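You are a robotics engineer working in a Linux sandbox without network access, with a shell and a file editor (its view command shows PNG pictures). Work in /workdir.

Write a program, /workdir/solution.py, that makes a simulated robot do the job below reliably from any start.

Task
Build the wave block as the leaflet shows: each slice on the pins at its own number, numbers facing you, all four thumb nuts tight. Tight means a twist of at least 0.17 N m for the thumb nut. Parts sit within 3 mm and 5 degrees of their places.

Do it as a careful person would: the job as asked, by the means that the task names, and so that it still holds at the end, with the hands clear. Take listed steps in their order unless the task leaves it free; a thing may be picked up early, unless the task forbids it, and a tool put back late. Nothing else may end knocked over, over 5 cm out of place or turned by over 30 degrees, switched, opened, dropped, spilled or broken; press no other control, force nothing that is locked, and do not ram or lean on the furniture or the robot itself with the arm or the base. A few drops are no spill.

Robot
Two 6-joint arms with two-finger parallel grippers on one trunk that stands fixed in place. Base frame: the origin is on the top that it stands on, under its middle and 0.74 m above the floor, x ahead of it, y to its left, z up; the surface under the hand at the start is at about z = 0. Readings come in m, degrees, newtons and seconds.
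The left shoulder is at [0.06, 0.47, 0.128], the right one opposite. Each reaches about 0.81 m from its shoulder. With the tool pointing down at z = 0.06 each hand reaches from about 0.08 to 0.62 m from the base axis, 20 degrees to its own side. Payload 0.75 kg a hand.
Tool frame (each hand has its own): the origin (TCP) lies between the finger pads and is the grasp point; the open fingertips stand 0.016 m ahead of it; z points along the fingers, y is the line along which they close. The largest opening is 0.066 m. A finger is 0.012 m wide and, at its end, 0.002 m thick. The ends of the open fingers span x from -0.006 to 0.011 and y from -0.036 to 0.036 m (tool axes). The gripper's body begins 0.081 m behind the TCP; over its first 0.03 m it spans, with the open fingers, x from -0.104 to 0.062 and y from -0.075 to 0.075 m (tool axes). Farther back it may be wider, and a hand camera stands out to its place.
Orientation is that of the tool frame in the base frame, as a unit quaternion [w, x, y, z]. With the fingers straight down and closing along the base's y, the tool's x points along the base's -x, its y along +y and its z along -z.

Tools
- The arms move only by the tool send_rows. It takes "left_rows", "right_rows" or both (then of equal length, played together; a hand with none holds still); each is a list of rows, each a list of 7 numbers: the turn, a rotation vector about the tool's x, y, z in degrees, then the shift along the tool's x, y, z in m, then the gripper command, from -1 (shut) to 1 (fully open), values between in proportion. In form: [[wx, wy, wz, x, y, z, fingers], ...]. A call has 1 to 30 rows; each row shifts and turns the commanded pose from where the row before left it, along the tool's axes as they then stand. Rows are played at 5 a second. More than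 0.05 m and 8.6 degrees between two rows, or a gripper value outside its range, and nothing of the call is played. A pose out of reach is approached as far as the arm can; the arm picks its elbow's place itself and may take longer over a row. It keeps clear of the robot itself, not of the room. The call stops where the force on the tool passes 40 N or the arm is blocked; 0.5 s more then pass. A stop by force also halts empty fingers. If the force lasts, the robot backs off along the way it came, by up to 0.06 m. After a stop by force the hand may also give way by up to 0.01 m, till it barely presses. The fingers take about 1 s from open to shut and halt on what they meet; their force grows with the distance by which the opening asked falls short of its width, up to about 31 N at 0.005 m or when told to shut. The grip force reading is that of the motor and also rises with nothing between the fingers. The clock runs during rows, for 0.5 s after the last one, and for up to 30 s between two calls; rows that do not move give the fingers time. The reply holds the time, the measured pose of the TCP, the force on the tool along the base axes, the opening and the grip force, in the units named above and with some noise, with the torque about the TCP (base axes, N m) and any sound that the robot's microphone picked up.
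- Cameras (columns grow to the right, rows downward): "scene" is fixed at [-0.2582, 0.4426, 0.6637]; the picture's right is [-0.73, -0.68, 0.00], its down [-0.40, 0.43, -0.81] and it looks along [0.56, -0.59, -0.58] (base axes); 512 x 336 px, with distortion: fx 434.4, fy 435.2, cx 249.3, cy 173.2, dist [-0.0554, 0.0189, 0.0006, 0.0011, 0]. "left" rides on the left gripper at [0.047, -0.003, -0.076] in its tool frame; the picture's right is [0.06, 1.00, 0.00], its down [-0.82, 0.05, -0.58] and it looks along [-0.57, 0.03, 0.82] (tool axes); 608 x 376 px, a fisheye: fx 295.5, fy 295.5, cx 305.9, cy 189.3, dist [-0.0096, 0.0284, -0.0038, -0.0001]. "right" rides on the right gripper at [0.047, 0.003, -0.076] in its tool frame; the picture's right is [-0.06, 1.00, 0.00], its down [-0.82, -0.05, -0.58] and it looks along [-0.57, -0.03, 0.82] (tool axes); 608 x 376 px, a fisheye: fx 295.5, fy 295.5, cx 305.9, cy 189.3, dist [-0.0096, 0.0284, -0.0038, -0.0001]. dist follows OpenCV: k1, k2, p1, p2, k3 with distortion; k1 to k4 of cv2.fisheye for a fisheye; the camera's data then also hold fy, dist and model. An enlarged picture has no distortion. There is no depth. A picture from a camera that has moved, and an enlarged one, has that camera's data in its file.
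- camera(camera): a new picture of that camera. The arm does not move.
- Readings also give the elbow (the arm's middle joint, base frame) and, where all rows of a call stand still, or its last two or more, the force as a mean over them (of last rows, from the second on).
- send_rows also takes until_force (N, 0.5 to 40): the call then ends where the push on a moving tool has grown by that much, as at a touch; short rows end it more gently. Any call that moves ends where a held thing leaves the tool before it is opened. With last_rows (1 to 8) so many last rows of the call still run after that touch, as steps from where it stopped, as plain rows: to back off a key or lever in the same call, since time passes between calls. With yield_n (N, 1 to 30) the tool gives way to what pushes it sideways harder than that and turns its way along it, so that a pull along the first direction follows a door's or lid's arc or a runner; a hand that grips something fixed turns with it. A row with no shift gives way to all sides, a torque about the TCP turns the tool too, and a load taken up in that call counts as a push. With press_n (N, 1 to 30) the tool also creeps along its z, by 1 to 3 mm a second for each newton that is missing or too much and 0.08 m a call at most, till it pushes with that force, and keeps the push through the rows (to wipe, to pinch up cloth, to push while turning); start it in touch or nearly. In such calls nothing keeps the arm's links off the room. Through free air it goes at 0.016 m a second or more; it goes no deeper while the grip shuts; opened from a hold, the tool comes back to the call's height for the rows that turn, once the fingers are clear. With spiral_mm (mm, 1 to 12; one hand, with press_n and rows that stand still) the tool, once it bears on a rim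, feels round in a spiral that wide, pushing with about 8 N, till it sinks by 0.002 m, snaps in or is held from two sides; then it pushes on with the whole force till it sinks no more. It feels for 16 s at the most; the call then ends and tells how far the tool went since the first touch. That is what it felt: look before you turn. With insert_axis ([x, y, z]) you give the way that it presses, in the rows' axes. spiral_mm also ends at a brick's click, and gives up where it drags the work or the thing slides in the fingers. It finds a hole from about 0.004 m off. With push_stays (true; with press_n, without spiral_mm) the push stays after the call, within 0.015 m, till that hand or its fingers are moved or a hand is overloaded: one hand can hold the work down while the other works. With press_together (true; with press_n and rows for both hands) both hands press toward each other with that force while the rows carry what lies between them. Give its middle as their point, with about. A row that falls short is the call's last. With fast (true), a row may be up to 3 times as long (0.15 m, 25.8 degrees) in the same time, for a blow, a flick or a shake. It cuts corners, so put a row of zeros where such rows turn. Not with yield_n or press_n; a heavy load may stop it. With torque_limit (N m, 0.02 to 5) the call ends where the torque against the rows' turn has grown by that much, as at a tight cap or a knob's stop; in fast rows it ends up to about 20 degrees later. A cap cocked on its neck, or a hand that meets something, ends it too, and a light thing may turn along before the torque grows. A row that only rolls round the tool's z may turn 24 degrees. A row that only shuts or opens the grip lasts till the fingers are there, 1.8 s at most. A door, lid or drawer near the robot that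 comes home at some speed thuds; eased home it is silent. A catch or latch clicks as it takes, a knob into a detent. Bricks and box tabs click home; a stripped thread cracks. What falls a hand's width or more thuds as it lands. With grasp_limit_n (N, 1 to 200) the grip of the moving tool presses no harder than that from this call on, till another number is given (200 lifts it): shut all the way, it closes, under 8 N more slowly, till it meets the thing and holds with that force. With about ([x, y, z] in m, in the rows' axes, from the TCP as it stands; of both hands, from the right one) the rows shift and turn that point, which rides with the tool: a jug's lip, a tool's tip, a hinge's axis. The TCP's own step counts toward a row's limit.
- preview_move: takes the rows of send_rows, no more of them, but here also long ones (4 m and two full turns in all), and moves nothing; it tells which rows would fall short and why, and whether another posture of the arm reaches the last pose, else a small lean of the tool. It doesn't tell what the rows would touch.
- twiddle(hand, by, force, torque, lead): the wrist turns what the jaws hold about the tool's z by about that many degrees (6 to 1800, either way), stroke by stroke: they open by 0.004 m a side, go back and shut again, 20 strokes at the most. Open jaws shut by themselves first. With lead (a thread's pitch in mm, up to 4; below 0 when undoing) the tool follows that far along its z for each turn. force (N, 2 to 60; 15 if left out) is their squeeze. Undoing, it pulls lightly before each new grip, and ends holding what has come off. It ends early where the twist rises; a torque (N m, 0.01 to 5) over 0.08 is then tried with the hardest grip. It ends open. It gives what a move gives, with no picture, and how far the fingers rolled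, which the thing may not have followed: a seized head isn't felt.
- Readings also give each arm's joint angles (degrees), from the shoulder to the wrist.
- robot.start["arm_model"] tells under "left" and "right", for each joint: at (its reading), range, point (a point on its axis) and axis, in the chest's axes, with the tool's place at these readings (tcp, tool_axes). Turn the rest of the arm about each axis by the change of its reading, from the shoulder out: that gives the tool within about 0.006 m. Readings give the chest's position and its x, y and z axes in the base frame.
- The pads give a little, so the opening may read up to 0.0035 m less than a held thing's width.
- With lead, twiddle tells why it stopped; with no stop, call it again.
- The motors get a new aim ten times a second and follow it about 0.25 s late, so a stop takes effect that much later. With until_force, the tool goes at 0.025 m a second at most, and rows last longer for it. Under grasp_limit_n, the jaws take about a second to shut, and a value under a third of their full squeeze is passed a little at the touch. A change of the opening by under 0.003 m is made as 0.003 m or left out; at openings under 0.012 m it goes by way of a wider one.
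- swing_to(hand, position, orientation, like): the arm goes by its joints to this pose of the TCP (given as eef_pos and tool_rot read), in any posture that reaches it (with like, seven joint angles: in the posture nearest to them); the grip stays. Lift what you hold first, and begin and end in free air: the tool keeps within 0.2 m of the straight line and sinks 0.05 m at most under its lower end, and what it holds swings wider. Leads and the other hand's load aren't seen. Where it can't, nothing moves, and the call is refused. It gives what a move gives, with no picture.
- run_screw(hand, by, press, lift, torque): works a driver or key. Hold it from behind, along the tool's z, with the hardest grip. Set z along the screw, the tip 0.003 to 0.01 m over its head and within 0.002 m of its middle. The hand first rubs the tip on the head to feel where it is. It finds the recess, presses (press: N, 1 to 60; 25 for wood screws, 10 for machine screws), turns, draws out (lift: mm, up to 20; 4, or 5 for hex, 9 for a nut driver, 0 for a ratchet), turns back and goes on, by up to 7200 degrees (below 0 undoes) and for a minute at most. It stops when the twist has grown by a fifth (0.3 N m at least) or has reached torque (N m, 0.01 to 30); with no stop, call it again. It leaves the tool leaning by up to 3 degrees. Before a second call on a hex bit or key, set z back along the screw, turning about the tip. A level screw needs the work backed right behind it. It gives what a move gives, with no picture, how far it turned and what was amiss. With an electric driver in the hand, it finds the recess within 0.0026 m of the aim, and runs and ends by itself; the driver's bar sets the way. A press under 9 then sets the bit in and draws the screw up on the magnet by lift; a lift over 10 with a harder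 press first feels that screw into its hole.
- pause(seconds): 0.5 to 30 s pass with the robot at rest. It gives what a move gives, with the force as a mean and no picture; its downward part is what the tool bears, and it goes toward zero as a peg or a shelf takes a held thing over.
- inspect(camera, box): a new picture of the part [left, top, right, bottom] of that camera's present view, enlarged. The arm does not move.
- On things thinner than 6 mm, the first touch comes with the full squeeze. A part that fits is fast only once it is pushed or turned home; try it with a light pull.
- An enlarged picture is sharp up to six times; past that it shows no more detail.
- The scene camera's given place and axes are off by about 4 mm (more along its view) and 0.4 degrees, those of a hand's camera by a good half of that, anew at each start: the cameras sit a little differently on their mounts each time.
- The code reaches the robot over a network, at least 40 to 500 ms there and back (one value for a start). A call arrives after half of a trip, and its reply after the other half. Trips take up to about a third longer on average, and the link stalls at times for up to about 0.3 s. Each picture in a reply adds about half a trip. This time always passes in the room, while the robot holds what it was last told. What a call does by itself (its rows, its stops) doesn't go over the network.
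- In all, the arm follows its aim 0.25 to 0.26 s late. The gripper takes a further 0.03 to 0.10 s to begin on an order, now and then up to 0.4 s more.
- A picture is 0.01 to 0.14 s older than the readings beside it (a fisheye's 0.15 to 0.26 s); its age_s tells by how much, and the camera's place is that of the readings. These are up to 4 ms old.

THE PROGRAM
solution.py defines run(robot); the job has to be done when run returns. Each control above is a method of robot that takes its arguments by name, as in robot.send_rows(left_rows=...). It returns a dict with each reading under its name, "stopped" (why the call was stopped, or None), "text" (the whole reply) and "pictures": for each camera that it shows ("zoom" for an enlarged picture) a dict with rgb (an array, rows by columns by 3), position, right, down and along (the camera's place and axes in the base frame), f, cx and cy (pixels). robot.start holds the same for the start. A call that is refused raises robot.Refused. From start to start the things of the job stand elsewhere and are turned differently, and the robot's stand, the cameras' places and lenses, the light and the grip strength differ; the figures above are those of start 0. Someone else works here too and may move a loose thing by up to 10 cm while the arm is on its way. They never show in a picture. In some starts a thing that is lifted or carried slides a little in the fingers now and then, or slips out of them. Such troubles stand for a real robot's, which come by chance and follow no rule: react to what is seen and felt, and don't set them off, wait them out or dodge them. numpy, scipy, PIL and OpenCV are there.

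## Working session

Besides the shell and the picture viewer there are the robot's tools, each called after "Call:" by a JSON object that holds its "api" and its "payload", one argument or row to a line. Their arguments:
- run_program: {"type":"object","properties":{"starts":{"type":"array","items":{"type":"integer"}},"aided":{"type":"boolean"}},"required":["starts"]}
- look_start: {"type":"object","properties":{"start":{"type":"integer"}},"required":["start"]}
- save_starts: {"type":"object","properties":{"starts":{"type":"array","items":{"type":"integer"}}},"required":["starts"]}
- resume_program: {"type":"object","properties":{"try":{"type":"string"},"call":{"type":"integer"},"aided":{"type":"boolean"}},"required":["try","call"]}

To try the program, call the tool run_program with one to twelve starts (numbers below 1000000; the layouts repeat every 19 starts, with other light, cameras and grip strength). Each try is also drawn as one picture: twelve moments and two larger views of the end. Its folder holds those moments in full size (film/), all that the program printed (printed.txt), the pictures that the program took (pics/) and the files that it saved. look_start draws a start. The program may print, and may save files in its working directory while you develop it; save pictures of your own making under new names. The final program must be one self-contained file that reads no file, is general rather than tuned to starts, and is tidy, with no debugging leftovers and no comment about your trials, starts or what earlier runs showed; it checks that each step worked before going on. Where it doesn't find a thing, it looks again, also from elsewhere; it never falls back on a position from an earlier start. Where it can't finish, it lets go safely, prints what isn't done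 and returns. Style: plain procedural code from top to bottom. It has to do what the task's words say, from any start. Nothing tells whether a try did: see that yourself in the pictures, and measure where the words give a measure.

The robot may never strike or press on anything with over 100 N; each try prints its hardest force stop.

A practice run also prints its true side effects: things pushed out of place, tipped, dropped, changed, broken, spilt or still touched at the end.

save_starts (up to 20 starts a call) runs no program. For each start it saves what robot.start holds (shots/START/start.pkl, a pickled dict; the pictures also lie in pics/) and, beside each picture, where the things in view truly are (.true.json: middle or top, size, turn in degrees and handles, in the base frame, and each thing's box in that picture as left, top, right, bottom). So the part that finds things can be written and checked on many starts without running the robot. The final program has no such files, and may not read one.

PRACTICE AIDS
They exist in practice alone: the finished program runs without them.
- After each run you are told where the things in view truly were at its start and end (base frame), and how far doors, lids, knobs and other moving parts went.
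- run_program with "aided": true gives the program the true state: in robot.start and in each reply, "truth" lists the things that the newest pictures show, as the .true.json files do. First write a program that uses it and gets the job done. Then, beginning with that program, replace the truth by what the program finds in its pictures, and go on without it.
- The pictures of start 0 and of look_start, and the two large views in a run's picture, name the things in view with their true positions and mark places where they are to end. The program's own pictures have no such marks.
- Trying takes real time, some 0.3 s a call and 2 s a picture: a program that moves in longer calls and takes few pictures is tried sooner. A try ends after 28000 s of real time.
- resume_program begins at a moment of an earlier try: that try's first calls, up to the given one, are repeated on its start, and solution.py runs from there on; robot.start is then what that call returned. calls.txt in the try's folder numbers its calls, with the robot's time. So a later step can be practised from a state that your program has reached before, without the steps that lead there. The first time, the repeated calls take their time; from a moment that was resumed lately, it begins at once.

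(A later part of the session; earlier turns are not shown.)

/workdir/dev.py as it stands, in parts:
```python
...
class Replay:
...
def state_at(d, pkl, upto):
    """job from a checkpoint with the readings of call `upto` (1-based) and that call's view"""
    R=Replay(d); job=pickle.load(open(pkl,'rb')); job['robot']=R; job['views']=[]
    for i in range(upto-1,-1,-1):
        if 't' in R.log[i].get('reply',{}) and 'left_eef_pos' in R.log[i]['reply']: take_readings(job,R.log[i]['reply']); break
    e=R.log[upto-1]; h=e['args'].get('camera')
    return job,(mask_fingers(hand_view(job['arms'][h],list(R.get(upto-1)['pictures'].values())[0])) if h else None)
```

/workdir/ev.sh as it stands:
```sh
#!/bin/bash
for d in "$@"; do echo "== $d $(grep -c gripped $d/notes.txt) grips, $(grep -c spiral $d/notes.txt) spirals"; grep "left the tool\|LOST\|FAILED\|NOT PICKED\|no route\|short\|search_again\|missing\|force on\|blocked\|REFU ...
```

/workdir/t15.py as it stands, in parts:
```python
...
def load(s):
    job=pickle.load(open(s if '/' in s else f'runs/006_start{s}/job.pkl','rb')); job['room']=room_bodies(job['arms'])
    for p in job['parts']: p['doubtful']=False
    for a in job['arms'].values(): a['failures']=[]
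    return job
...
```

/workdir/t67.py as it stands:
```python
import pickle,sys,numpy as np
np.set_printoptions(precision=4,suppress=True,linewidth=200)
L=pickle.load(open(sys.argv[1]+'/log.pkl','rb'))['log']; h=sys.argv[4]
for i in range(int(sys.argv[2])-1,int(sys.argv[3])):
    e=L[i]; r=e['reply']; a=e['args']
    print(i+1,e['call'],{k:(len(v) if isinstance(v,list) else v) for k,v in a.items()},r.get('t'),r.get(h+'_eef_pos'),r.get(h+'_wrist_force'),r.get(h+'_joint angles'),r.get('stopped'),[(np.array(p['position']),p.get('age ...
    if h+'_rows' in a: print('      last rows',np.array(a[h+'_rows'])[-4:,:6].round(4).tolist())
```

```bash
cd /workdir; N=14 W=150 ./ev.sh runs/040_* 2>&1 | grep -v "\[56\]" | head -120; cat t69.py | head -40
```

```text
== runs/040_start207 26 grips, 2 spirals
[335] NOT PICKED a spacer True
[344] search_again [ 0.47 -0.06] False 4 [('a spacer', 0, [0.47, -0.124], 0.93)]
== runs/040_start218 30 grips, 1 spirals
[358] stopped: stopped in row 2 (right hand): the force on the tool changed by as much as was asked
[602] FAILED a nut [(0.0211, [0.314, -0.298, 0.083])]
== runs/040_start219 32 grips, 0 spirals
[89] FAILED slice 2 [(0.0432, [0.265, -0.071, 0.126])]
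[100] NOT PICKED slice 2 True
[108] search_again [0.45 0.1 ] False 4 [('a slice', 1, [0.451, 0.142], 0.83)]
[146] search_again [ 0.12 -0.06] False 4 [('slice 2', 0, [0.119, -0.059], 0.78)]
[566] search_again [0.17 0.11] False 4 [('a nut', 0, [0.1, 0.121], 0.83)]
== runs/040_start220 29 grips, 2 spirals
[317] NOT PICKED slice 11 False
[464] NOT PICKED a bar True
[473] search_again [ 0.4  -0.18] False 4 [('a bar', 0, [0.426, -0.224], 0.94)]
[606] stopped: stopped in row 2 (right hand): the force on the tool changed by as much as was asked
== runs/040_start221 27 grips, 0 spirals
== runs/040_start222 27 grips, 4 spirals
[74] stopped: stopped in row 2 (right hand): the force on the tool changed by as much as was asked
== runs/040_start223 30 grips, 1 spirals
[725] FAILED a nut [(0.0214, [0.303, 0.002, 0.082])]
[740] stopped: stopped in row 14 (left hand): the held thing left the tool
[751] search_again [0.3  0.01] False 4 [('a nut', 0, [0.292, 0.169], 0.76)]
[751] missing {'nut': 0} [[ 0.25  0.43]
== runs/040_start224 27 grips, 6 spirals
[160] stopped: stopped in row 2 (right hand): the force on the tool changed by as much as was asked
[264] stopped: stopped in row 2 (right hand): the force on the tool changed by as much as was asked
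[366] stopped: stopped in row 2 (right hand): the force on the tool changed by as much as was asked
== runs/040_start225 31 grips, 4 spirals
[470] stopped: stopped in row 3 (left hand): the held thing left the tool
[470] FAILED a bar [(0.0, [0.307, 0.0, 0.077]), (0.0137, [0.304, -0.297, 0.069])]
[473] no route right [ 0.31 -0.3   0.07] [ 0.36 -0.3   0.04]
[474] LOST 0
[484] missing {'bar': 0} [[ 0.26  0.36]
== runs/040_start226 25 grips, 1 spirals
== runs/040_start227 30 grips, 4 spirals
[395] plan a bar [ 0.34 -0.11] cost inf
[423] plan a bar [ 0.33 -0.1 ] cost inf
[423] plan a bar [ 0.33 -0.1 ] cost inf
[423] slide 4.11 [array([0.02997177, 0.00130127]), [('left', 0, 0, 0.159)]]
[461] stopped: stopped in row 2 (left hand): the force on the tool changed by as much as was asked
[512] stopped: stopped in row 2 (left hand): the force on the tool changed by as much as was asked
[824] stopped: stopped in row 2 (right hand): the force on the tool changed by as much as was asked
== runs/040_start228 35 grips, 4 spirals
[496] stopped: stopped in row 7 (left hand): the held thing left the tool
[496] FAILED a bar [(0.0, [0.282, -0.026, 0.134]), (0.0138, [0.305, -0.329, 0.129])]
[973] stopped: stopped in row 3 (right hand): the force on the tool changed by as much as was asked
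import glob,pickle,numpy as np,re
np.set_printoptions(precision=1,suppress=True,linewidth=200)
rows=[];sp=[];pl=[]
for d in sorted(glob.glob('runs/033_*')+glob.glob('runs/030_*')+glob.glob('runs/029_*')):
    L=pickle.load(open(d+'/log.pkl','rb'))['log']; N=open(d+'/notes.txt').read().splitlines()
    lat=[]
    for a,b in zip(L,L[1:]):
        if a['call']==b['call']=='send_rows' and not b['reply']['stopped'] and set(b['args'])<= {'left_rows','right_rows'}:
            n=len(list(b['args'].values())[0])
            if 2<n<6: lat.append(b['reply']['t']-a['reply']['t']-0.2*n-0.5)
    lat=np.percentile(lat,30); zs=[]
    for k,l in enumerate(N):
        m=re.match(r'\[(\d+)\]   plate \[(.*)\]',l)
        if m and 'hold' in N[k-1]:
            v=np.array(m.group(2).split(),float); c=int(m.group(1)); age=list(L[c-1]['reply']['pictures'].values())[0]['age_s']; zs.append((v[2],age))
        m=re.match(r'\[(\d+)\]   down',l)
        if m:
            c=int(m.group(1)); spiral=any('spiral' in x for x in N[k-2:k])
            for h in ('left','right'):
                if h+'_rows' not in L[c-1]['args']: continue
                j=c
                while not (L[j]['call']=='send_rows' and h+'_rows' in L[j]['args'] and len(L[j]['args'][h+'_rows'])>3): j+=1
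                r0,r1=L[c-1]['reply'],L[j]['reply']; p0,p1=np.array(r0[h+'_eef_pos']),np.array(r1[h+'_eef_pos'])
                u=p0[:2]-(0.06,0.47 if h=='left' else -0.47); u/=np.linalg.norm(u); t=np.array([-u[1],u[0]])
                rows.append((abs((p1-p0)[:2]@t)*1000,(p1-p0)[:2]@u*1000,np.array(r0[h+'_wrist_force'])[:2]@t,spiral,d[5:],c,h))
    zs=np.array(zs); pl.append((lat,zs[:,1].mean(),zs[:,0].mean(),zs[:,0].std(),zs[:,0].min(),d[5:]))
    for i,e in enumerate(L):
        if 'spiral_mm' in e['args']:
            h=[k for k in e['args'] if k.endswith('_rows')][0][:-5]; r=e['reply']; p0=np.array(r[h+'_eef_pos'])
            u=p0[:2]-(0.06,0.47 if h=='left' else -0.47); u/=np.linalg.norm(u); t=np.array([-u[1],u[0]]); f=np.array(r[h+'_wrist_force'])
            sp.append((d[5:],i+1,h,e['args']['press_n'],round(r[h+'_finger_gap']*1000),str(r['stopped'])[28:70],round(f[:2]@t,1),round(f[:2]@u,1),f[2]))
for p in sorted(pl)[:14]: print('lat %.2f age %.2f z mean %.2f sd %.2f min %.2f %s'%p)
print(len(rows),np.percentile([r[0] for r in rows],[50,90,99,100]))
for r in sorted(rows,reverse=True)[:12]: print('tan %.1f rad %.1f ftan %.1f'%r[:3],r[3:])
print(len(sp))
for s in sp: print(*s)
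```

View /workdir/runs/040_start223/film.png

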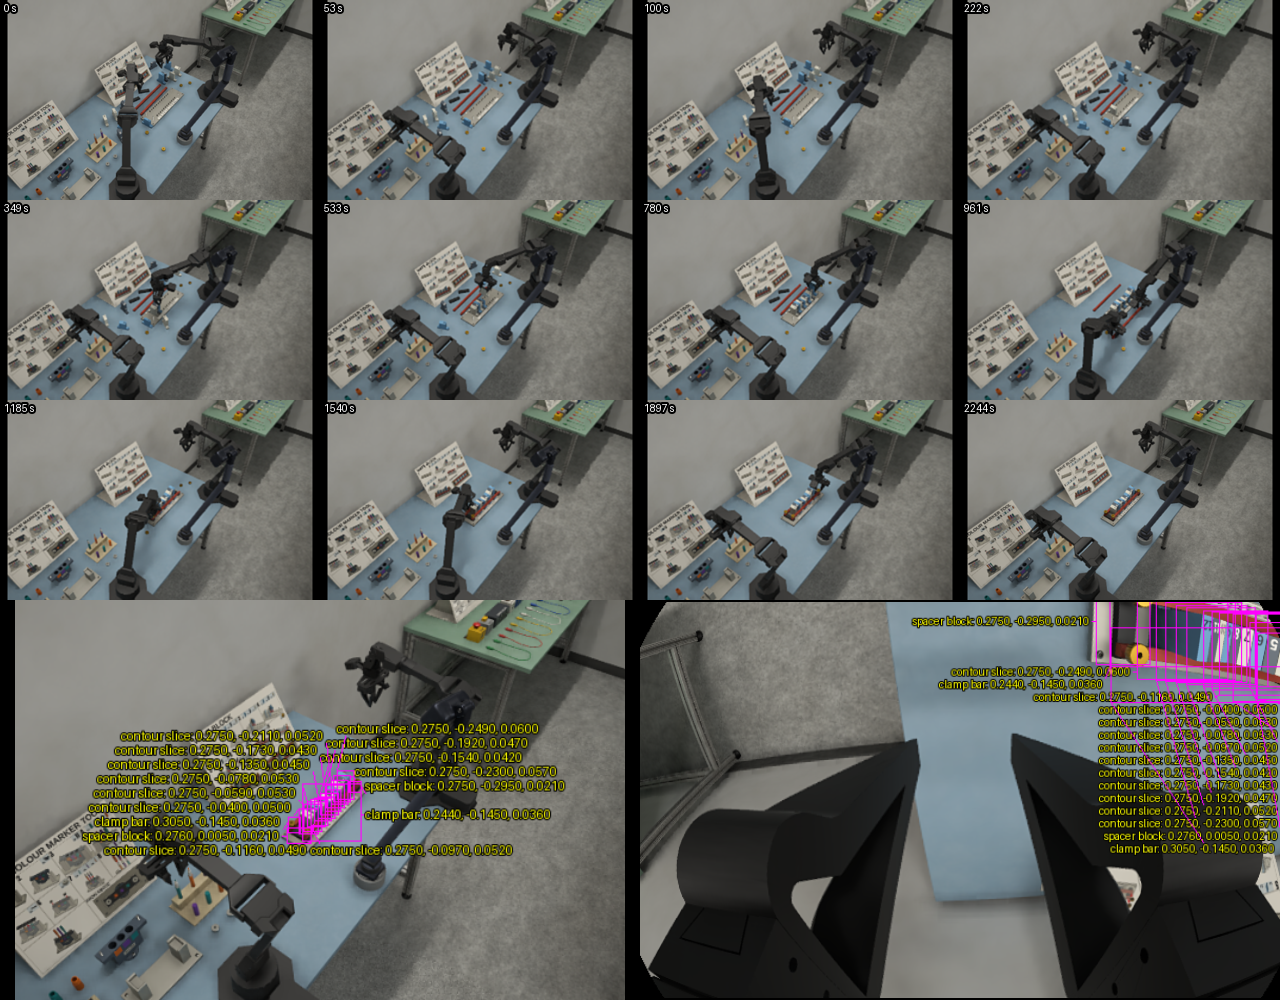

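```bash
cd /workdir && awk -F'[][]' '$2>=74 && $2<=108' runs/040_start219/notes.txt | grep -v settle | cut -c1-170; echo; awk -F'[][]' '$2>=585 && $2<=625' runs/040_start218/notes.txt | grep -v settle | cut -c1-170; echo; awk -F'[][]' '$2>=712 && $2<=742' runs/040_start223/notes.txt | grep -v settle | cut -c1-170; echo; awk -F'[][]' '$2>=465 && $2<=500' runs/040_start225/notes.txt | grep -v settle | cut -c1-170; echo;  awk -F'[][]' '$2>=308 && $2<=322' runs/040_start220/notes.txt | cut -c1-170
```

```text
[74]   hold [-0.13 -0.31  0.07  0.1   0.07 -0.11] 0.70 116 [0 0 0]
[77]   plate [-1.03 -0.95 -0.53  0.26 -0.05  0.16] 0.62 244
[77]   seated slice 1 [-0.46  0.08 -0.46  0.1   0.34 -0.12] 0.67 151
[77] checkpoint slice0
[77] plan slice 2 [0.45 0.1 ] cost 6.83 seat [ 0.27 -0.06] [('left', 0, 0, 44)]
[80]   refit slice 11 [ 1.2  -2.75 -0.06] -0.91 0.66 80 89
[80]   refit slice 6 [-0.4  -1.52 -0.71] 0.07 0.77 188 192
[80]   refit slice 7 [ 0.24 -0.6  -1.03] 0.28 0.76 176 176
[80]   refit slice 2 [ 0.64 -1.3  -0.24] 0.27 0.77 167 168
[80]   number 2 0.88 best 2 0 [0.45 0.88]
[84]   refit slice 2 [ 0.14  0.24 -0.1 ] -0.25 0.66 132 171
[87] gripped slice 2 left 43.20 44.00 [ 0.02  0.36  1.99 -0.   -0.04 -0.03]
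[89] FAILED slice 2 [(0.0432, [0.265, -0.071, 0.126])]
[89] checkpoint failed
[94]   hold [-5.61 -0.43  0.04  0.29  1.17  0.6 ] 0.45 83 [0.01 0.01 7.  ]
[96] put slice 2 [ 0.28  0.93 -1.64] [ 2.4 -1.8  3.7]
[97] plan slice 2 [0.45 0.1 ] cost 6.99 table [ 0.14 -0.08] [('left', -12, 0, 44)]
[100]   refit slice 11 [ 0.09  1.27 -0.15] 1.27 0.84 128 183
[100]   refit slice 6 [ 0.3   0.08 -1.16] 0.24 0.79 115 179
[100]   refit slice 7 [0. 0. 0.] -0.00 0.00 0 0
[100]   refit slice 2 [-0.58  0.06 -0.06] -0.01 0.08 176 176
[100] NOT PICKED slice 2 True
[108]   again slice 11 0.87 4 [-0.45 -0.33 -0.1 ]
[108]   again slice 6 0.86 3 [-0.07  0.2   0.82]
[108]   again slice 2 0.17 4 [-0.59  0.68 -0.26]
[108]   again slice 7 0.77 2 [-0.12  0.83 -0.22]
[108] search_again [0.45 0.1 ] False 4 [('a slice', 1, [0.451, 0.142], 0.83)]
[108] checkpoint again
[108] plan a slice [0.45 0.14] cost 7.44 table [ 0.1  -0.07] [('left', 0, 0, 44)]

[587]   hold [-0.23 -0.12  0.01 -1.16 -0.15  0.01] 0.73 58 [0 0 0]
[587]   plate [ 0.73 -1.23  0.07 -0.16 -0.27  0.01] 0.63 147
[588]   off [ -1.36   0.07 -15.17  -0.01  -0.03  -0.05]
[589]   off [  0.16  -0.96 -12.42  -0.01  -0.02  -0.03]
[590]   enter [-2.27  0.5   0.   14.7 ]
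[592]   pulled 5.37 [ 0.15  1.21 -0.17] [0.9  1.   6.16] [ 0.3  0.8 -5. ] 0.02
[593]   pulled 9.95 [ 0.15  1.21 -0.17] [0.9  1.   6.16] [-0.1  0.5 -6. ] 0.02
[598]   hold [ 1.58  6.56  0.48 -3.48  0.71  0.01] 0.70 61 [-0.01  0.    0.  ]
[598]   plate [ 0.55 -1.28  0.24 -0.13 -0.32 -0.01] 0.67 149
[599]   off [ -0.49   0.9  -16.01   0.06   0.11   0.09]
[600]   off [ -0.84  -0.68 -11.43   0.15   0.09  -0.14]
[601]   enter [-2.32  0.5   0.   12.  ]
[602] FAILED a nut [(0.0211, [0.314, -0.298, 0.083])]
[602] checkpoint failed
[605]   hold [-0.4  -1.85  2.05  3.26 -0.13  0.01] 0.79 58 [0 0 0]
[607] put a nut [0.02 1.14 0.78] [ 0.5 -0.4  4.5]
[608] plan a nut [ 0.19 -0.34] cost 1.82 seat [ 0.31 -0.29] [('right', 0, 0, 24)]
[610]   refit a nut [-0.08  0.48 -0.13] -0.30 0.64 80 80
[613]   refit a nut [-0.04  0.01 -0.36] 0.21 0.69 79 79
[615] gripped a nut right 21.20 24.00 [-0.   -0.23 -0.22  0.21  0.09  0.02]
[615] nut right stroke 45 [  35.67   -0.36  123.48   -2.1    58.46 -101.88]
[621]   hold [ 0.38  1.28  0.29 -1.31  0.17  0.01] 0.84 56 [0 0 0]
[621]   plate [ 0.75 -1.03  0.26 -0.16 -0.25  0.01] 0.67 142
[622]   off [  0.27  -0.35 -16.3    0.2    0.05  -0.04]
[623]   off [  0.33  -0.19 -12.82   0.3    0.02  -0.02]
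[624]   enter [-2.25 -2.6  -1.4  16.4 ]

[715] gripped a nut left 22.40 24.00 [-1.56 -0.41 -1.03  0.25 -0.51 -0.17]
[715] nut left stroke 135 [-63.41  38.28  63.6    3.37  77.77 -59.19]
[721]   hold [ 1.32 -2.86  0.99  1.51  0.93  0.  ] 0.86 58 [0 0 0]
[721]   plate [ 1.66  0.57  0.16 -0.1   0.43  0.21] 0.68 212
[722]   off [ -0.56  -0.5  -17.12   0.3    0.13   0.09]
[723]   off [ -0.36   0.43 -13.38   0.17   0.02   0.04]
[724]   enter [-0.63  3.4  -5.5  14.1 ]
[725] FAILED a nut [(0.0214, [0.303, 0.002, 0.082])]
[725] checkpoint failed
[728]   hold [-0.04 -0.32  0.32  1.29  0.21 -0.01] 0.79 61 [0 0 0]
[730] put a nut [0.19 0.91 0.45] [2.5 0.2 9. ]
[731] plan a nut [0.21 0.11] cost 0.48 seat [0.31 0.01] [('left', 0, 0, 24)]
[733]   refit a nut [0.25 0.35 0.17] -0.28 0.62 80 80
[737]   refit a nut [ 0.28 -0.4   0.54] -0.14 0.62 80 80
[739] gripped a nut left 21.40 24.00 [ 0.28  0.5  -1.11 -0.11  0.01  0.03]
[739] nut left stroke 135 [-63.41  38.28  63.6    3.37  77.77 -59.19]
[740] stopped: stopped in row 14 (left hand): the held thing left the tool; the commanded pose is now the measured one

[465]   hold [ -0.54  -0.86 -10.22  -2.4   -0.02  -0.81] 0.72 155 [0 0 0]
[465]   plate [1.53 0.84 0.29 0.22 0.26 0.29] 0.63 371
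[466]   hold [-0.07  0.34  0.22 -2.25  0.05 -0.37] 0.86 74 [0 0 0]
[466]   plate [ 0.19 -1.   -0.43 -0.25 -0.47  0.14] 0.53 403
[467]   off [ -5.71   1.12 -29.63   0.05  -0.06   0.2 ] [ -1.62   0.47 -31.08   0.03   0.22   0.19]
[468]   off [ -4.01   0.04 -26.36   0.1    0.05  -0.12] [ -2.62   0.38 -25.96  -0.06  -0.02  -0.14]
[469]   enter [-5.39 -0.1   0.2   2.5 ] [-0.75 -1.5  -0.6  19.9 ]
[470] stopped: stopped in row 3 (left hand): the held thing left the tool; the commanded pose is now the measured one
[470]   spiral 786.40 tool went since the first touch: [-0.0038, -0.0013, -0.0015] chest position
[470] FAILED a bar [(0.0, [0.307, 0.0, 0.077]), (0.0137, [0.304, -0.297, 0.069])]
[470] checkpoint failed
[473] lay down [-6.81 -6.81 -6.81 -6.81 -6.81 -3.74 -0.41  4.13  8.68 13.22 17.76 20.   20.   20.   20.   20.   20.   20.   20.   20.   20.   20.   20.  ]
[473] no route right [ 0.31 -0.3   0.07] [ 0.36 -0.3   0.04]
[474] LOST 0
[484]   below a bar 0.96 [-0.29 -1.2   6.81  1.83 -0.06  0.13]
[484] checkpoint again
[484] missing {'bar': 0} [[ 0.26  0.36]
[484] plan a bar [ 0.31 -0.15] cost 7.27 seat [ 0.31 -0.15] [('left', 0, 0, 14), ('right', -12, 0, 14)]
[487]   refit a bar [ 0.1   1.57 -0.94] 0.12 0.67 159 166
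[489]   refit a bar [-2.02 -0.3  -0.71] -0.04 0.63 90 126
[494]   refit a bar [-0.67  3.25 -0.19] -0.59 0.52 108 82
[498]   refit a bar [-0.54  0.29 -0.91] 0.09 0.59 89 125

[308]    settle 0 [-1.91  0.11 -3.79] 0.55
[309]    settle 1 [-1.42 -0.09 -4.  ] 0.55
[310]    settle 2 [ 0.28 -0.89 -5.2 ] 0.46
[311]    settle 3 [-0.92  0.3  -7.1 ] 0.55
[312]    settle 4 [-0.8   0.62 12.21] 1.09
[314]   refit slice 11 [-0.88 -0.49 -2.01] 0.02 0.71 154 159
[314]    settle 0 [1.81 1.49 3.42] 0.40
[315]    settle 1 [3.11 1.69 7.58] 0.59
[316]    settle 2 [2.61 2.68 8.64] 0.88
[317]    settle 3 [1.4  1.77 6.25] 0.76
[317] NOT PICKED slice 11 False
[317] plan slice 11 [0.46 0.02] cost 8.09 table [0.22 0.06] [('left', -12, 0, 44)]
[320]   refit slice 11 [ 2.11 -1.21  0.52] 0.21 0.78 180 180
[320]   number 11 0.84 best 11 0 [0.52 0.84]
[321]    settle 0 [ 3.39 -0.6  -1.1 ] 0.16
[322]    settle 1 [ 2.47 -2.11 -1.74] 0.32
```

```bash
cd /workdir && awk -F'[][]' '$2>=86 && $2<=97' runs/040_start219/notes.txt | cut -c1-170; python3 t67.py runs/040_start219 86 98 left; sed -n 120,245p src/45_room.py
```

```text
[86]    settle 2 [ 0.09  0.23 -0.94] 0.16
[87] gripped slice 2 left 43.20 44.00 [ 0.02  0.36  1.99 -0.   -0.04 -0.03]
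[88]    settle 0 [-0.13  1.   -0.11] 0.40
[89] FAILED slice 2 [(0.0432, [0.265, -0.071, 0.126])]
[89] checkpoint failed
[94]   hold [-5.61 -0.43  0.04  0.29  1.17  0.6 ] 0.45 83 [0.01 0.01 7.  ]
[96] put slice 2 [ 0.28  0.93 -1.64] [ 2.4 -1.8  3.7]
[97] plan slice 2 [0.45 0.1 ] cost 6.99 table [ 0.14 -0.08] [('left', -12, 0, 44)]
86 send_rows {'left_rows': 2} 160.2 [0.455, 0.0919, 0.0416] [-1.9, 0.6, -3.4] [45.3, 41.1, 0.0, 63.3, -4.4, 71.6, 130.5] None []
      last rows [[-0.0563, -0.2754, 0.0209, 0.0004, -0.0016, 0.0017], [0.0, 0.0, 0.0, 0.0, 0.0, 0.0]]
87 send_rows {'left_rows': 1} 161.8 [0.4553, 0.0917, 0.0445] [0.1, 0.4, -2.3] [45.3, 41.0, 0.0, 62.8, -4.4, 72.1, 130.5] None []
      last rows [[0.0, 0.0, 0.0, 0.0, 0.0, 0.0]]
88 send_rows {'left_rows': 15} 165.5 [0.261, -0.0582, 0.1703] [0.6, 0.4, 1.6] [70.6, 48.6, 0.0, 24.4, -4.2, 103.0, 161.4] None []
      last rows [[-0.1733, 0.435, -0.9103, 0.0202, 0.0294, -0.0023], [-0.2107, 0.4207, -0.9105, 0.0176, 0.0312, -0.0022], [-0.247, 0.403, -0.9107, 0.0149, 0.0327, -0.0021], [0.0, 0.0, 0.0, 0.0, 0.0, 0.0]]
89 send_rows {'left_rows': 7} 167.6 [0.2631, -0.0875, 0.1261] [2.3, -16.6, 12.1] [71.2, 47.9, 0.0, 34.8, -3.6, 87.7, 161.5] None []
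      last rows [[0.0002, 0.0089, 0.2393, -0.0006, 0.0014, 0.0139], [0.0, 0.0, 0.0, 0.0, 0.0, 0.0], [0.0, 0.0, 0.0, 0.0, 0.0, 0.0], [0.0, 0.0, 0.0, 0.0, 0.0, 0.0]]
90 send_rows {'left_rows': 1} 168.4 [0.263, -0.0873, 0.1256] [2.8, -14.7, 11.0] [71.2, 47.9, 0.0, 34.9, -3.6, 87.7, 161.5] None []
      last rows [[0.0, 0.0, 0.0, 0.0, 0.0, 0.0]]
91 send_rows {'left_rows': 21} 173.3 [0.4565, 0.1085, 0.0361] [2.0, -4.0, 5.7] [45.1, 42.3, 0.0, 62.4, -7.6, 75.6, 131.8] None []
      last rows [[-0.024, 0.0366, 0.1661, 0.0002, 0.0016, 0.0139], [0.0, 0.0, 0.0, 0.0, 0.0, 0.0], [0.0, 0.0, 0.0, 0.0, 0.0, 0.0], [0.0, 0.0, 0.0, 0.0, 0.0, 0.0]]
92 send_rows {'left_rows': 1} 174.2 [0.4565, 0.1086, 0.0359] [2.4, -4.0, 4.8] [45.1, 42.3, 0.0, 62.4, -7.7, 75.5, 131.8] None []
      last rows [[0.0, 0.0, 0.0, 0.0, 0.0, 0.0]]
93 send_rows {'left_rows': 7} 176.3 [0.4557, 0.0927, 0.0596] [10.6, -10.4, 0.3] [45.2, 40.3, 0.0, 61.2, -4.5, 74.8, 130.4] None []
      last rows [[1.8338, 6.0693, 0.7257, 0.0177, 0.0004, -0.0119], [0.0, 0.0, 0.0, 0.0, 0.0, 0.0], [0.0, 0.0, 0.0, 0.0, 0.0, 0.0], [0.0, 0.0, 0.0, 0.0, 0.0, 0.0]]
94 camera {'camera': 'left'} None None None None None [(array([0.446 , 0.0442, 0.1342]), 0.181)]
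95 send_rows {'left_rows': 3} 178.6 [0.4554, 0.0873, 0.0511] [1.9, -1.3, 2.4] [45.2, 41.0, 0.0, 61.5, -3.3, 72.9, 129.6] None []
      last rows [[-2.0974, -0.9955, 0.3863, -0.0001, 0.0052, 0.0291], [-0.0137, 0.7546, 0.2223, 0.0031, 0.0005, 0.004], [0.0, 0.0, 0.0, 0.0, 0.0, 0.0]]
96 send_rows {'left_rows': 3} 179.8 [0.455, 0.0874, 0.0428] [2.4, -1.8, 3.7] [45.2, 41.3, 0.0, 62.7, -3.2, 71.4, 129.6] None []
      last rows [[0.089, -0.1216, -0.1161, -0.0007, -0.0002, 0.0031], [0.0099, 0.0164, 0.049, 0.0003, 0.0005, 0.0029], [0.0098, 0.0165, 0.0486, 0.0003, 0.0005, 0.0029]]
97 send_rows {'left_rows': 1} 180.9 [0.4545, 0.0874, 0.0411] [-2.1, 2.6, 0.5] [45.3, 41.4, 0.0, 62.7, -3.3, 71.4, 129.7] None []
      last rows [[0.0, 0.0, 0.0, 0.0, 0.0, 0.0]]
98 send_rows {'left_rows': 30} 188.4 [0.4563, 0.0964, 0.1215] [10.1, -9.1, 1.0] [41.7, 32.2, 0.0, 64.2, 4.5, 73.3, -47.5] None []
      last rows [[0.1654, -0.3425, 6.8637, 0.0004, 0.0002, -0.0], [0.1197, -0.3602, 6.8599, 0.0004, 0.0002, -0.0001], [0.0721, -0.3719, 6.8561, 0.0004, 0.0001, -0.0001], [0.0234, -0.3772, 6.8524, 0.0004, 0.0001, -0.0001]]
def home_of(arm):
    return frame(arm["shoulder"] * [1, 1, 0] + HOME, DOWN)


def is_clear_leg(job, arm, leg, skin, bodies):
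    """Whether a way out of a tight place keeps off things, or at least gets hardly nearer to them than it starts."""
    room = path_room(job, arm, leg, skin, bodies)[0]
    return room.min() > min(room[0], 0.004) - 0.0025


def way_out(job, arm, pose, height, backs, need, skin, bodies):
    """A clear way from a pose up to a height at which the hand has the room that it needs, or None."""
    for back in backs:
        leg = way_up(arm, pose, height, back)
        if (leg and clearances(job, [tool_at(arm, leg[-1])], skin, bodies)[0][0] >= need
                and is_clear_leg(job, arm, leg, skin, bodies)):
            return leg
    return None


def obstacles_for(job, arm):
    return bodies_of(resting(job)) + arm_bodies(job["arms"][HANDS[arm["hand"] == HANDS[0]]])


def sunk_route(job, arm, up, across, down, skin, bodies):
    """A route lowered as far as the things under it allow, so that a small part doesn't fall far if it slips."""
    tops = [carry(part["pose"], part["shape"]["skin"])[:, 2].max() for part in loose_parts(job)]
    floor, depths = max(tops + [NUT_HEIGHT]) + TRAVEL_ROOM, np.arange(0, 0.16, 0.01)
    poses, heights = [tool_at(arm, joints) for joints in across], []
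    for pose in poses:
        room, low = clearances(job, [raised(pose, -depth) for depth in depths], skin, bodies)
        heights.append(pose[2, 3] - depths[np.cumprod((room[1:] > TRAVEL_ROOM + 0.003) & (low[1:] > floor)).sum()])
    steps = np.arange(len(poses))
    heights = np.max(heights - 0.025 * np.maximum(np.abs(steps - steps[:, None]) - 1, 0), axis=1)
    sunk = [joints_for(arm, raised(pose, min(height - pose[2, 3], 0)), -2.0) for pose, height in zip(poses, heights)]
    if any(joints is None for joints in sunk) or path_room(job, arm, sunk, skin, bodies)[0].min() < TRAVEL_ROOM - 0.003:
        return up, across, down
    legs = []
    for leg, top in ((up, sunk[0]), (down, sunk[-1])):
        lower = [joints for joints in leg[1:] if tool_at(arm, joints)[2, 3] < tool_at(arm, top)[2, 3] - 0.004]
        legs.append(leg[:1] + lower + [top])
    if all(is_clear_leg(job, arm, leg, skin, bodies) for leg in legs):
        return legs[0], sunk, legs[1]
    return up, across, down


def find_route(job, arm, goal):
    """A clear way to the goal in three legs of joint angles: up, across and down; or None."""
    skin, bodies = load_skin(job, arm), obstacles_for(job, arm)
    ends, home = [arm["pose"], goal], joints_for(arm, home_of(arm))
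    safe = TRAVEL_HEIGHT if np.linalg.norm((goal - arm["pose"])[:2, 3]) > 0.06 else TRAVEL_ROOM
    choices = [(safe, [0.0], [], TRAVEL_ROOM)]
    for need in (TRAVEL_ROOM, TRAVEL_ROOM / 2):
        choices += [(safe, BACKS, [], need), (safe, BACKS, [home], need), (TRAVEL_ROOM, BACKS, [], need)]
    for floor, backs, detour, need in choices:
        lowest = [max(end[2, 3], end[2, 3] + floor + 0.001 - carry(end, skin)[:, 2].min()) for end in ends]
        for height in np.arange(min(lowest), 0.37, 0.02):
            up, down = (way_out(job, arm, end, height, backs, need, skin, bodies) for end in ends)
            if up is None or down is None:
                continue
            across = [up[-1]]
            for joints in detour + [down[-1]]:
                across += joint_line(arm, across[-1], joints)
            room, low = path_room(job, arm, across, skin, bodies)
            if room.min() >= need and low.min() >= floor:
                if arm["held"] and arm["held"]["kind"] in ("nut", "spacer"):
                    up, across, down = sunk_route(job, arm, up, across, down, skin, bodies)
                return up[1:], across[1:], down[-2::-1]
    return None


def back_off(job, arm):
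    """Take a hand that has no way straight up to the roomiest place nearby; returns whether it has moved."""
    skin, bodies = load_skin(job, arm), obstacles_for(job, arm)
    if way_out(job, arm, arm["pose"], max(arm["pose"][2, 3], 0.2), BACKS, TRAVEL_ROOM / 2, skin, bodies):
        return False
    ends = [frame((x, y, z)) @ arm["pose"] for z in (0.07, 0.02) for x in (0, -0.06, 0.06) for y in (0, -0.06, 0.06)]
    for index in np.argsort(-clearances(job, ends, skin, bodies)[0], kind="stable"):
        path = straight_line(arm, ends[index], 6)
        if path and is_clear_leg(job, arm, [arm["joints"]] + path, skin, bodies):
            note('backing off', arm['hand'], (ends[index] - arm['pose'])[:3, 3])
            return not play(job, {arm["hand"]: path}, still=1)
    return False


def travel(job, hand, goal, careful=False):
    """Take the hand to a pose over whatever is in the way; returns why it didn't get there, or None."""
    arm = job["arms"][hand]
    route = find_route(job, arm, goal)
    if route is None and back_off(job, arm):
        route = find_route(job, arm, goal)
    if route is None:
        note('no route', hand, arm['pose'][:3,3], goal[:3,3])
        return "no clear way"
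    up, across, down = route
    path = up + up[-1:] + across
    if careful and down:
        stop = play(job, {hand: path}, still=1)
        if stop or not settle(job, {hand: tool_at(arm, path[-1])}, 0.002, 1.0) and is_astray(arm, path[-1]):
            return stop or "fell short"
        path = down
    elif down:
        path += across[-1:] + down
    stop = play(job, {hand: path}, still=CALM_ROWS)
    if not stop and is_astray(arm, path[-1]) and apart(arm["pose"], goal)[0] < 0.03:
        stop = glide(job, {hand: goal}, still=CALM_ROWS)
    return stop or ("fell short" if is_astray(arm, path[-1]) else None)


def is_astray(arm, joints):
    shift, angle = apart(arm["pose"], tool_at(arm, joints))
    return shift > 0.02 or angle > 6


def rise(job, hand, by):
    """Lift the hand straight up; returns why it stopped, or None."""
    arm = job["arms"][hand]
    path = way_up(arm, arm["pose"], arm["pose"][2, 3] + by)
    return play(job, {hand: path[1:]}, still=CALM_ROWS) if path else "out of reach"


def make_way_for(job, hand):
    """Send the other hand home, out of this one's way."""
    for arm in job["arms"].values():
        if arm["hand"] != hand and apart(arm["pose"], home_of(arm))[0] > 0.05:
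            travel(job, arm["hand"], home_of(arm))
```

```bash
cd /workdir && sed -n 60,119p src/45_room.py; python3 - <<'EOF'
exec(open('dev.py').read())
d='runs/040_start219'; R=Replay(d)
for i in (87,88,89,90,91,92):
    e=R.log[i]; print(i+1); print(np.array(e['args']['left_rows'])[:, :6]*[1,1,1,1000,1000,1000]); r=e['reply']; print(r['left_eef_pos'], r['left_tool_rot'], r['left_wrist_force'], r['left_torque'], r['left_elbow'], r['text'][-300:])
job,_=state_at(d,d+'/job_failed_89.pkl',88); a=job['arms']['left']; print(a['pose'], a['offsets'], a['bias'], a['hold'])
job,_=state_at(d,d+'/job_failed_89.pkl',89); a=job['arms']['left']; print(a['pose'], a['aim'])
EOF
```

```text
    return [(part["shape"]["solids"], part["pose"]) for part in parts if part is not but]


def distances(points, bodies, enough=0.02):
    """How far each point is at least from the bodies, up to enough; below 0 inside them."""
    layout, points = points.shape[:-1], points.reshape(-1, 3)
    room = np.full(len(points), enough)
    low, high = points.min(0) - enough, points.max(0) + enough
    for solids, pose in bodies:
        for solid in solids:
            corners = carry(pose, solid["corners"])
            first, last = corners.min(0), corners.max(0)
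            if np.any(first > high) or np.any(last < low):
                continue
            near = np.nonzero(points[:, 2] < last[2] + enough)[0]
            for axis in (0, 1):
                along = points[near, axis]
                near = near[(along > first[axis] - enough) & (along < last[axis] + enough)]
            beyond = carry(inverse(pose), points[near]) @ solid["planes"][:, :3].T + solid["planes"][:, 3]
            room[near] = np.minimum(room[near], beyond.max(1))
    return room.reshape(layout)


def carried(poses, skin):
    poses = np.array(poses)
    return skin @ poses[:, :3, :3].transpose(0, 2, 1) + poses[:, None, :3, 3]


def clearances(job, poses, skin, bodies):
    """The room that is left around the skin at each pose, and the height of its lowest point."""
    points = carried(poses, skin)
    clutter = sample(job["clutter"], (points[..., 1::-1] - (WORK_AREA[2], WORK_AREA[0])) / CLUTTER_CELL, True)
    room = np.minimum(distances(points, bodies + job["room"]), np.where(clutter > 0, points[..., 2] - clutter, 1.0))
    return room.min(1), points[..., 2].min(1)


def way_up(arm, pose, height, back=0.0):
    """Joint angles that draw the tool back and take it up to a height, inward where the reach ends; or None."""
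    inward = unit((arm["shoulder"] - pose[:3, 3]) * [1, 1, 0])
    path = [arm["joints"] if np.array_equal(pose, arm["pose"]) else joints_for(arm, pose, -5.0)]
    for _ in range(round(back / 0.01)):
        pose = pose @ frame((0, 0, -0.01))
        path.append(joints_for(arm, pose, -2.0))
    while path[-1] is not None and pose[2, 3] < height - 1e-6:
        pose = raised(pose, min(0.008 + 0.006 * len(path), 0.03, height - pose[2, 3]))
        for _ in range(10):
            joints = joints_for(arm, pose, -2.0)
            if joints is not None:
                break
            pose = frame(0.005 * inward) @ pose
        path.append(joints)
    return None if any(joints is None for joints in path) else path


def path_room(job, arm, path, skin, bodies):
    """Clearance and lowest height at the joint angles of a path and half way between them."""
    steps = path + [(first + second) / 2 for first, second in zip(path, path[1:])]
    return clearances(job, [tool_at(arm, joints) for joints in steps], skin, bodies)


88
[[  0.5    0.38  -0.28   0.98  -2.73 -22.78]
 [  0.03  -0.05  -0.25  -0.39  -2.1  -19.93]
 [  0.03  -0.05  -0.35  -0.49  -2.67 -25.89]
 [  0.01  -0.04  -0.44  -0.53  -2.97 -29.86]
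 [ -1.91  -1.62  -0.32   0.47  -1.15  -5.94]
 [ -0.01   0.    -0.08  -0.09  -0.54  -6.05]
 [  0.77   0.66  -0.05  -1.05   0.09  -9.87]
 [ -0.77  -0.2   -0.85  30.5   21.42   7.12]
 [ -0.06   0.46  -0.91  26.69  22.96  -2.62]
 [ -0.1    0.45  -0.91  24.72  25.31  -2.53]
 [ -0.13   0.45  -0.91  22.54  27.47  -2.44]
 [ -0.17   0.44  -0.91  20.17  29.44  -2.34]
 [ -0.21   0.42  -0.91  17.61  31.19  -2.24]
 [ -0.25   0.4   -0.91  14.91  32.7   -2.15]
 [  0.     0.     0.     0.     0.     0.  ]]
[0.261, -0.0582, 0.1703] [-0.017, 0.718, -0.694, 0.046] [0.6, 0.4, 1.6] [0.15, 0.04, 0.01] [0.148, 0.2197, 0.282] _gap: 0.0499
right_grasp_force: 0.1
right_joint angles: [-1.5, -18.0, 0.0, 100.9, 0.2, 97.8, 2.0]
right_elbow: [0.0239, -0.469, 0.4319]
left joints allow a turn about the tool's z of: [330.0, -10.0]
chest position: [0.0, 0.0001, 0.1282]
chest axes: [[1.0, 0.0, 0.0], [0.0, 1.0, 0.0], [0.0, 0.0, 1.0]]
89
[[ 0.26  0.09 -0.25 12.78 -2.07 28.09]
 [ 0.66  2.1   0.52  3.99 -2.57  3.35]
 [ 0.03  0.    0.44 -0.9   1.78 19.91]
 [ 0.    0.01  0.24 -0.63  1.35 13.92]
 [ 0.    0.    0.    0.    0.    0.  ]
 [ 0.    0.    0.    0.    0.    0.  ]
 [ 0.    0.    0.    0.    0.    0.  ]]
[0.2631, -0.0875, 0.1261] [0.009, 0.707, -0.701, 0.089] [2.3, -16.6, 12.1] [0.05, 0.13, 0.07] [0.145, 0.2211, 0.285] .0499
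right_grasp_force: 0.1
right_joint angles: [-1.5, -18.1, 0.0, 100.9, 0.2, 97.8, 2.0]
right_elbow: [0.0239, -0.469, 0.4319]
left joints allow a turn about the tool's z of: [330.0, -10.0]
chest position: [0.0, 0.0001, 0.1282]
chest axes: [[1.0, 0.0, 0.0001], [0.0, 1.0, 0.0], [-0.0001, 0.0, 1.0]]
90
[[0. 0. 0. 0. 0. 0.]]
[0.263, -0.0873, 0.1256] [0.009, 0.707, -0.702, 0.087] [2.8, -14.7, 11.0] [0.01, 0.12, 0.11] [0.145, 0.2211, 0.285] .0499
right_grasp_force: 0.1
right_joint angles: [-1.5, -18.1, 0.0, 100.9, 0.2, 97.9, 2.0]
right_elbow: [0.0239, -0.469, 0.4319]
left joints allow a turn about the tool's z of: [330.0, -10.0]
chest position: [0.0, 0.0001, 0.1282]
chest axes: [[1.0, 0.0, 0.0001], [0.0, 1.0, 0.0], [-0.0001, 0.0, 1.0]]
91
[[ -0.87  -2.2   -0.24  -0.77   0.94   9.16]
 [ -0.12   0.02  -0.69   2.31  -1.58 -19.55]
 [  0.8    2.46  -0.15  -1.62  -2.02 -39.32]
 [ -0.45  -1.46   0.14  -1.52   1.44  15.39]
 [  1.08  -0.33   0.82 -17.69 -37.11 -10.45]
 [  0.41  -1.3    0.91 -20.53 -32.2    1.09]
 [  0.26  -1.32   0.9  -23.34 -29.91   1.41]
 [  0.11  -1.32   0.9  -25.89 -27.35   1.73]
 [ -0.04  -1.3    0.9  -28.16 -24.56   2.07]
 [ -0.19  -1.27   0.9  -30.12 -21.57   2.42]
 [ -0.33  -1.22   0.9  -31.75 -18.4    2.78]
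 [ -0.88  -0.52   0.08   2.56   1.41   9.74]
 [  0.79   0.65   0.28  -0.7    1.63   8.08]
 [  0.     0.02   0.49   0.35   3.19  29.83]
 [ -0.96  -0.77   0.27  -0.31   3.41  24.68]
 [ -0.96  -0.77   0.27   0.04   3.    24.74]
 [ -0.03   0.05   0.25   0.32   2.24  19.9 ]
 [ -0.02   0.04   0.17   0.23   1.58  13.93]
 [  0.     0.     0.     0.     0.     0.  ]
 [  0.     0.     0.     0.     0.     0.  ]
 [  0.     0.     0.     0.     0.     0.  ]]
[0.4565, 0.1085, 0.0361] [0.064, -0.673, 0.737, 0.003] [2.0, -4.0, 5.7] [0.26, 0.11, 0.09] [0.234, 0.2959, 0.3101] 0.0499
right_grasp_force: 0.1
right_joint angles: [-1.6, -18.1, 0.0, 100.9, 0.2, 97.9, 2.0]
right_elbow: [0.023, -0.469, 0.4317]
left joints allow a turn about the tool's z of: [300.0, -40.0]
chest position: [0.0, 0.0001, 0.1282]
chest axes: [[1.0, 0.0, 0.0001], [0.0, 1.0, 0.0], [-0.0001, 0.0, 1.0]]
92
[[0. 0. 0. 0. 0. 0.]]
[0.4565, 0.1086, 0.0359] [0.065, -0.673, 0.737, 0.004] [2.4, -4.0, 4.8] [0.22, 0.07, 0.06] [0.234, 0.2959, 0.3101] 0.0499
right_grasp_force: 0.2
right_joint angles: [-1.6, -18.1, 0.0, 100.9, 0.2, 97.9, 2.0]
right_elbow: [0.023, -0.469, 0.4317]
left joints allow a turn about the tool's z of: [300.0, -40.0]
chest position: [0.0, 0.0001, 0.1282]
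chest axes: [[1.0, 0.0, 0.0001], [0.0, 1.0, 0.0], [-0.0001, 0.0, 1.0]]
93
[[  2.26   1.69  -0.44  -0.82  -7.54 -41.21]
 [  0.02  -0.04  -0.15  -1.4   -1.12 -12.47]
 [ -1.11  -0.96   0.06  -0.47   3.26  13.67]
 [  1.83   6.07   0.73  17.65   0.44 -11.86]
 [  0.     0.     0.     0.     0.     0.  ]
 [  0.     0.     0.     0.     0.     0.  ]
 [  0.     0.     0.     0.     0.     0.  ]]
[0.4557, 0.0927, 0.0596] [0.039, -0.669, 0.741, -0.03] [10.6, -10.4, 0.3] [0.15, 0.07, 0.03] [0.2291, 0.3001, 0.3182] r_gap: 0.0499
right_grasp_force: 0.0
right_joint angles: [-1.6, -18.2, 0.0, 100.9, 0.2, 97.9, 2.0]
right_elbow: [0.023, -0.469, 0.4317]
left joints allow a turn about the tool's z of: [300.0, -40.0]
chest position: [0.0, 0.0001, 0.1282]
chest axes: [[1.0, 0.0, 0.0], [0.0, 1.0, 0.0], [0.0, 0.0, 1.0]]
[[ 0.01 -1.   -0.01  0.26]
 [-1.   -0.01  0.   -0.04]
 [-0.    0.01 -1.    0.17]
 [ 0.    0.    0.    1.  ]] [ 2.29 -0.34  0.29 -4.61  4.05  2.21] [ 0.09 -0.38 -0.22 -0.04 -0.04  0.09] [[ 1.   -0.    0.    0.  ]
 [-0.   -1.    0.    0.  ]
 [ 0.   -0.   -1.    0.05]
 [ 0.    0.    0.    1.  ]]
[[ 0.   -1.    0.02  0.26]
 [-1.   -0.01 -0.09 -0.07]
 [ 0.09 -0.02 -1.    0.13]
 [ 0.    0.    0.    1.  ]] [[-0.   -0.99  0.13  0.26]
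 [-0.98 -0.02 -0.2  -0.09]
 [ 0.2  -0.13 -0.97  0.16]
 [ 0.    0.    0.    1.  ]]
```

```bash
cd /workdir && cat > t73.py <<'EOF'
import glob,pickle,numpy as np,re
np.set_printoptions(precision=1,suppress=True,linewidth=200)
rows=[];bumps=[]
for d in sorted(glob.glob('runs/040_*')+glob.glob('runs/033_*')+glob.glob('runs/030_*')+glob.glob('runs/029_*')):
    L=pickle.load(open(d+'/log.pkl','rb'))['log']; N=open(d+'/notes.txt').read().splitlines()
    for k,l in enumerate(N):
        m=re.match(r"\[(\d+)\] plan (slice \d+|a spacer) .* seat .*\[\('(\w+)'",l)
        if m:
            seg=[]
            for x in N[k+1:]:
                if ' plan ' in x: break
                seg.append(x)
            if not any('gripped' in x for x in seg): continue
            ent=[x for x in seg if '  enter' in x]; h=m.group(3)
            failed=[x for x in seg if 'FAILED' in x]
            slip=any('left the tool' in x for x in seg)
            x=(ent or failed or [None])[0]
            if x is None or slip: continue
            c=int(re.match(r'\[(\d+)\]',x).group(1)); J=L[c-1]['reply'][h+'_joint angles']
            rows.append((J[3],len(ent),sum('spiral' in x for x in seg),len(failed),m.group(2),h,d[5:],c))
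a=np.array([r[:4] for r in rows])
for lo,hi in ((0,40),(40,45),(45,50),(50,55),(55,60),(60,70),(70,90),(90,110),(110,180)):
    s=a[(a[:,0]>=lo)&(a[:,0]<hi)]
    if len(s): print(lo,hi,len(s),'retries',int((s[:,1]>1).sum()),'spirals',int((s[:,2]>0).sum()),'failed',int((s[:,3]>0).sum()))
for r in rows:
    if r[3] or r[1]>1: print(r)
EOF
python3 t73.py
```

```text
0 40 3 retries 0 spirals 0 failed 2
40 45 21 retries 0 spirals 3 failed 0
45 50 1 retries 0 spirals 1 failed 0
50 55 3 retries 0 spirals 0 failed 0
55 60 2 retries 0 spirals 0 failed 0
60 70 2 retries 0 spirals 0 failed 0
70 90 45 retries 0 spirals 3 failed 0
90 110 247 retries 0 spirals 10 failed 0
110 180 339 retries 0 spirals 33 failed 0
(12.9, 0, 0, 1, 'slice 8', 'right', '030_start199', 256)
(34.8, 0, 0, 1, 'slice 2', 'left', '040_start219', 89)
```

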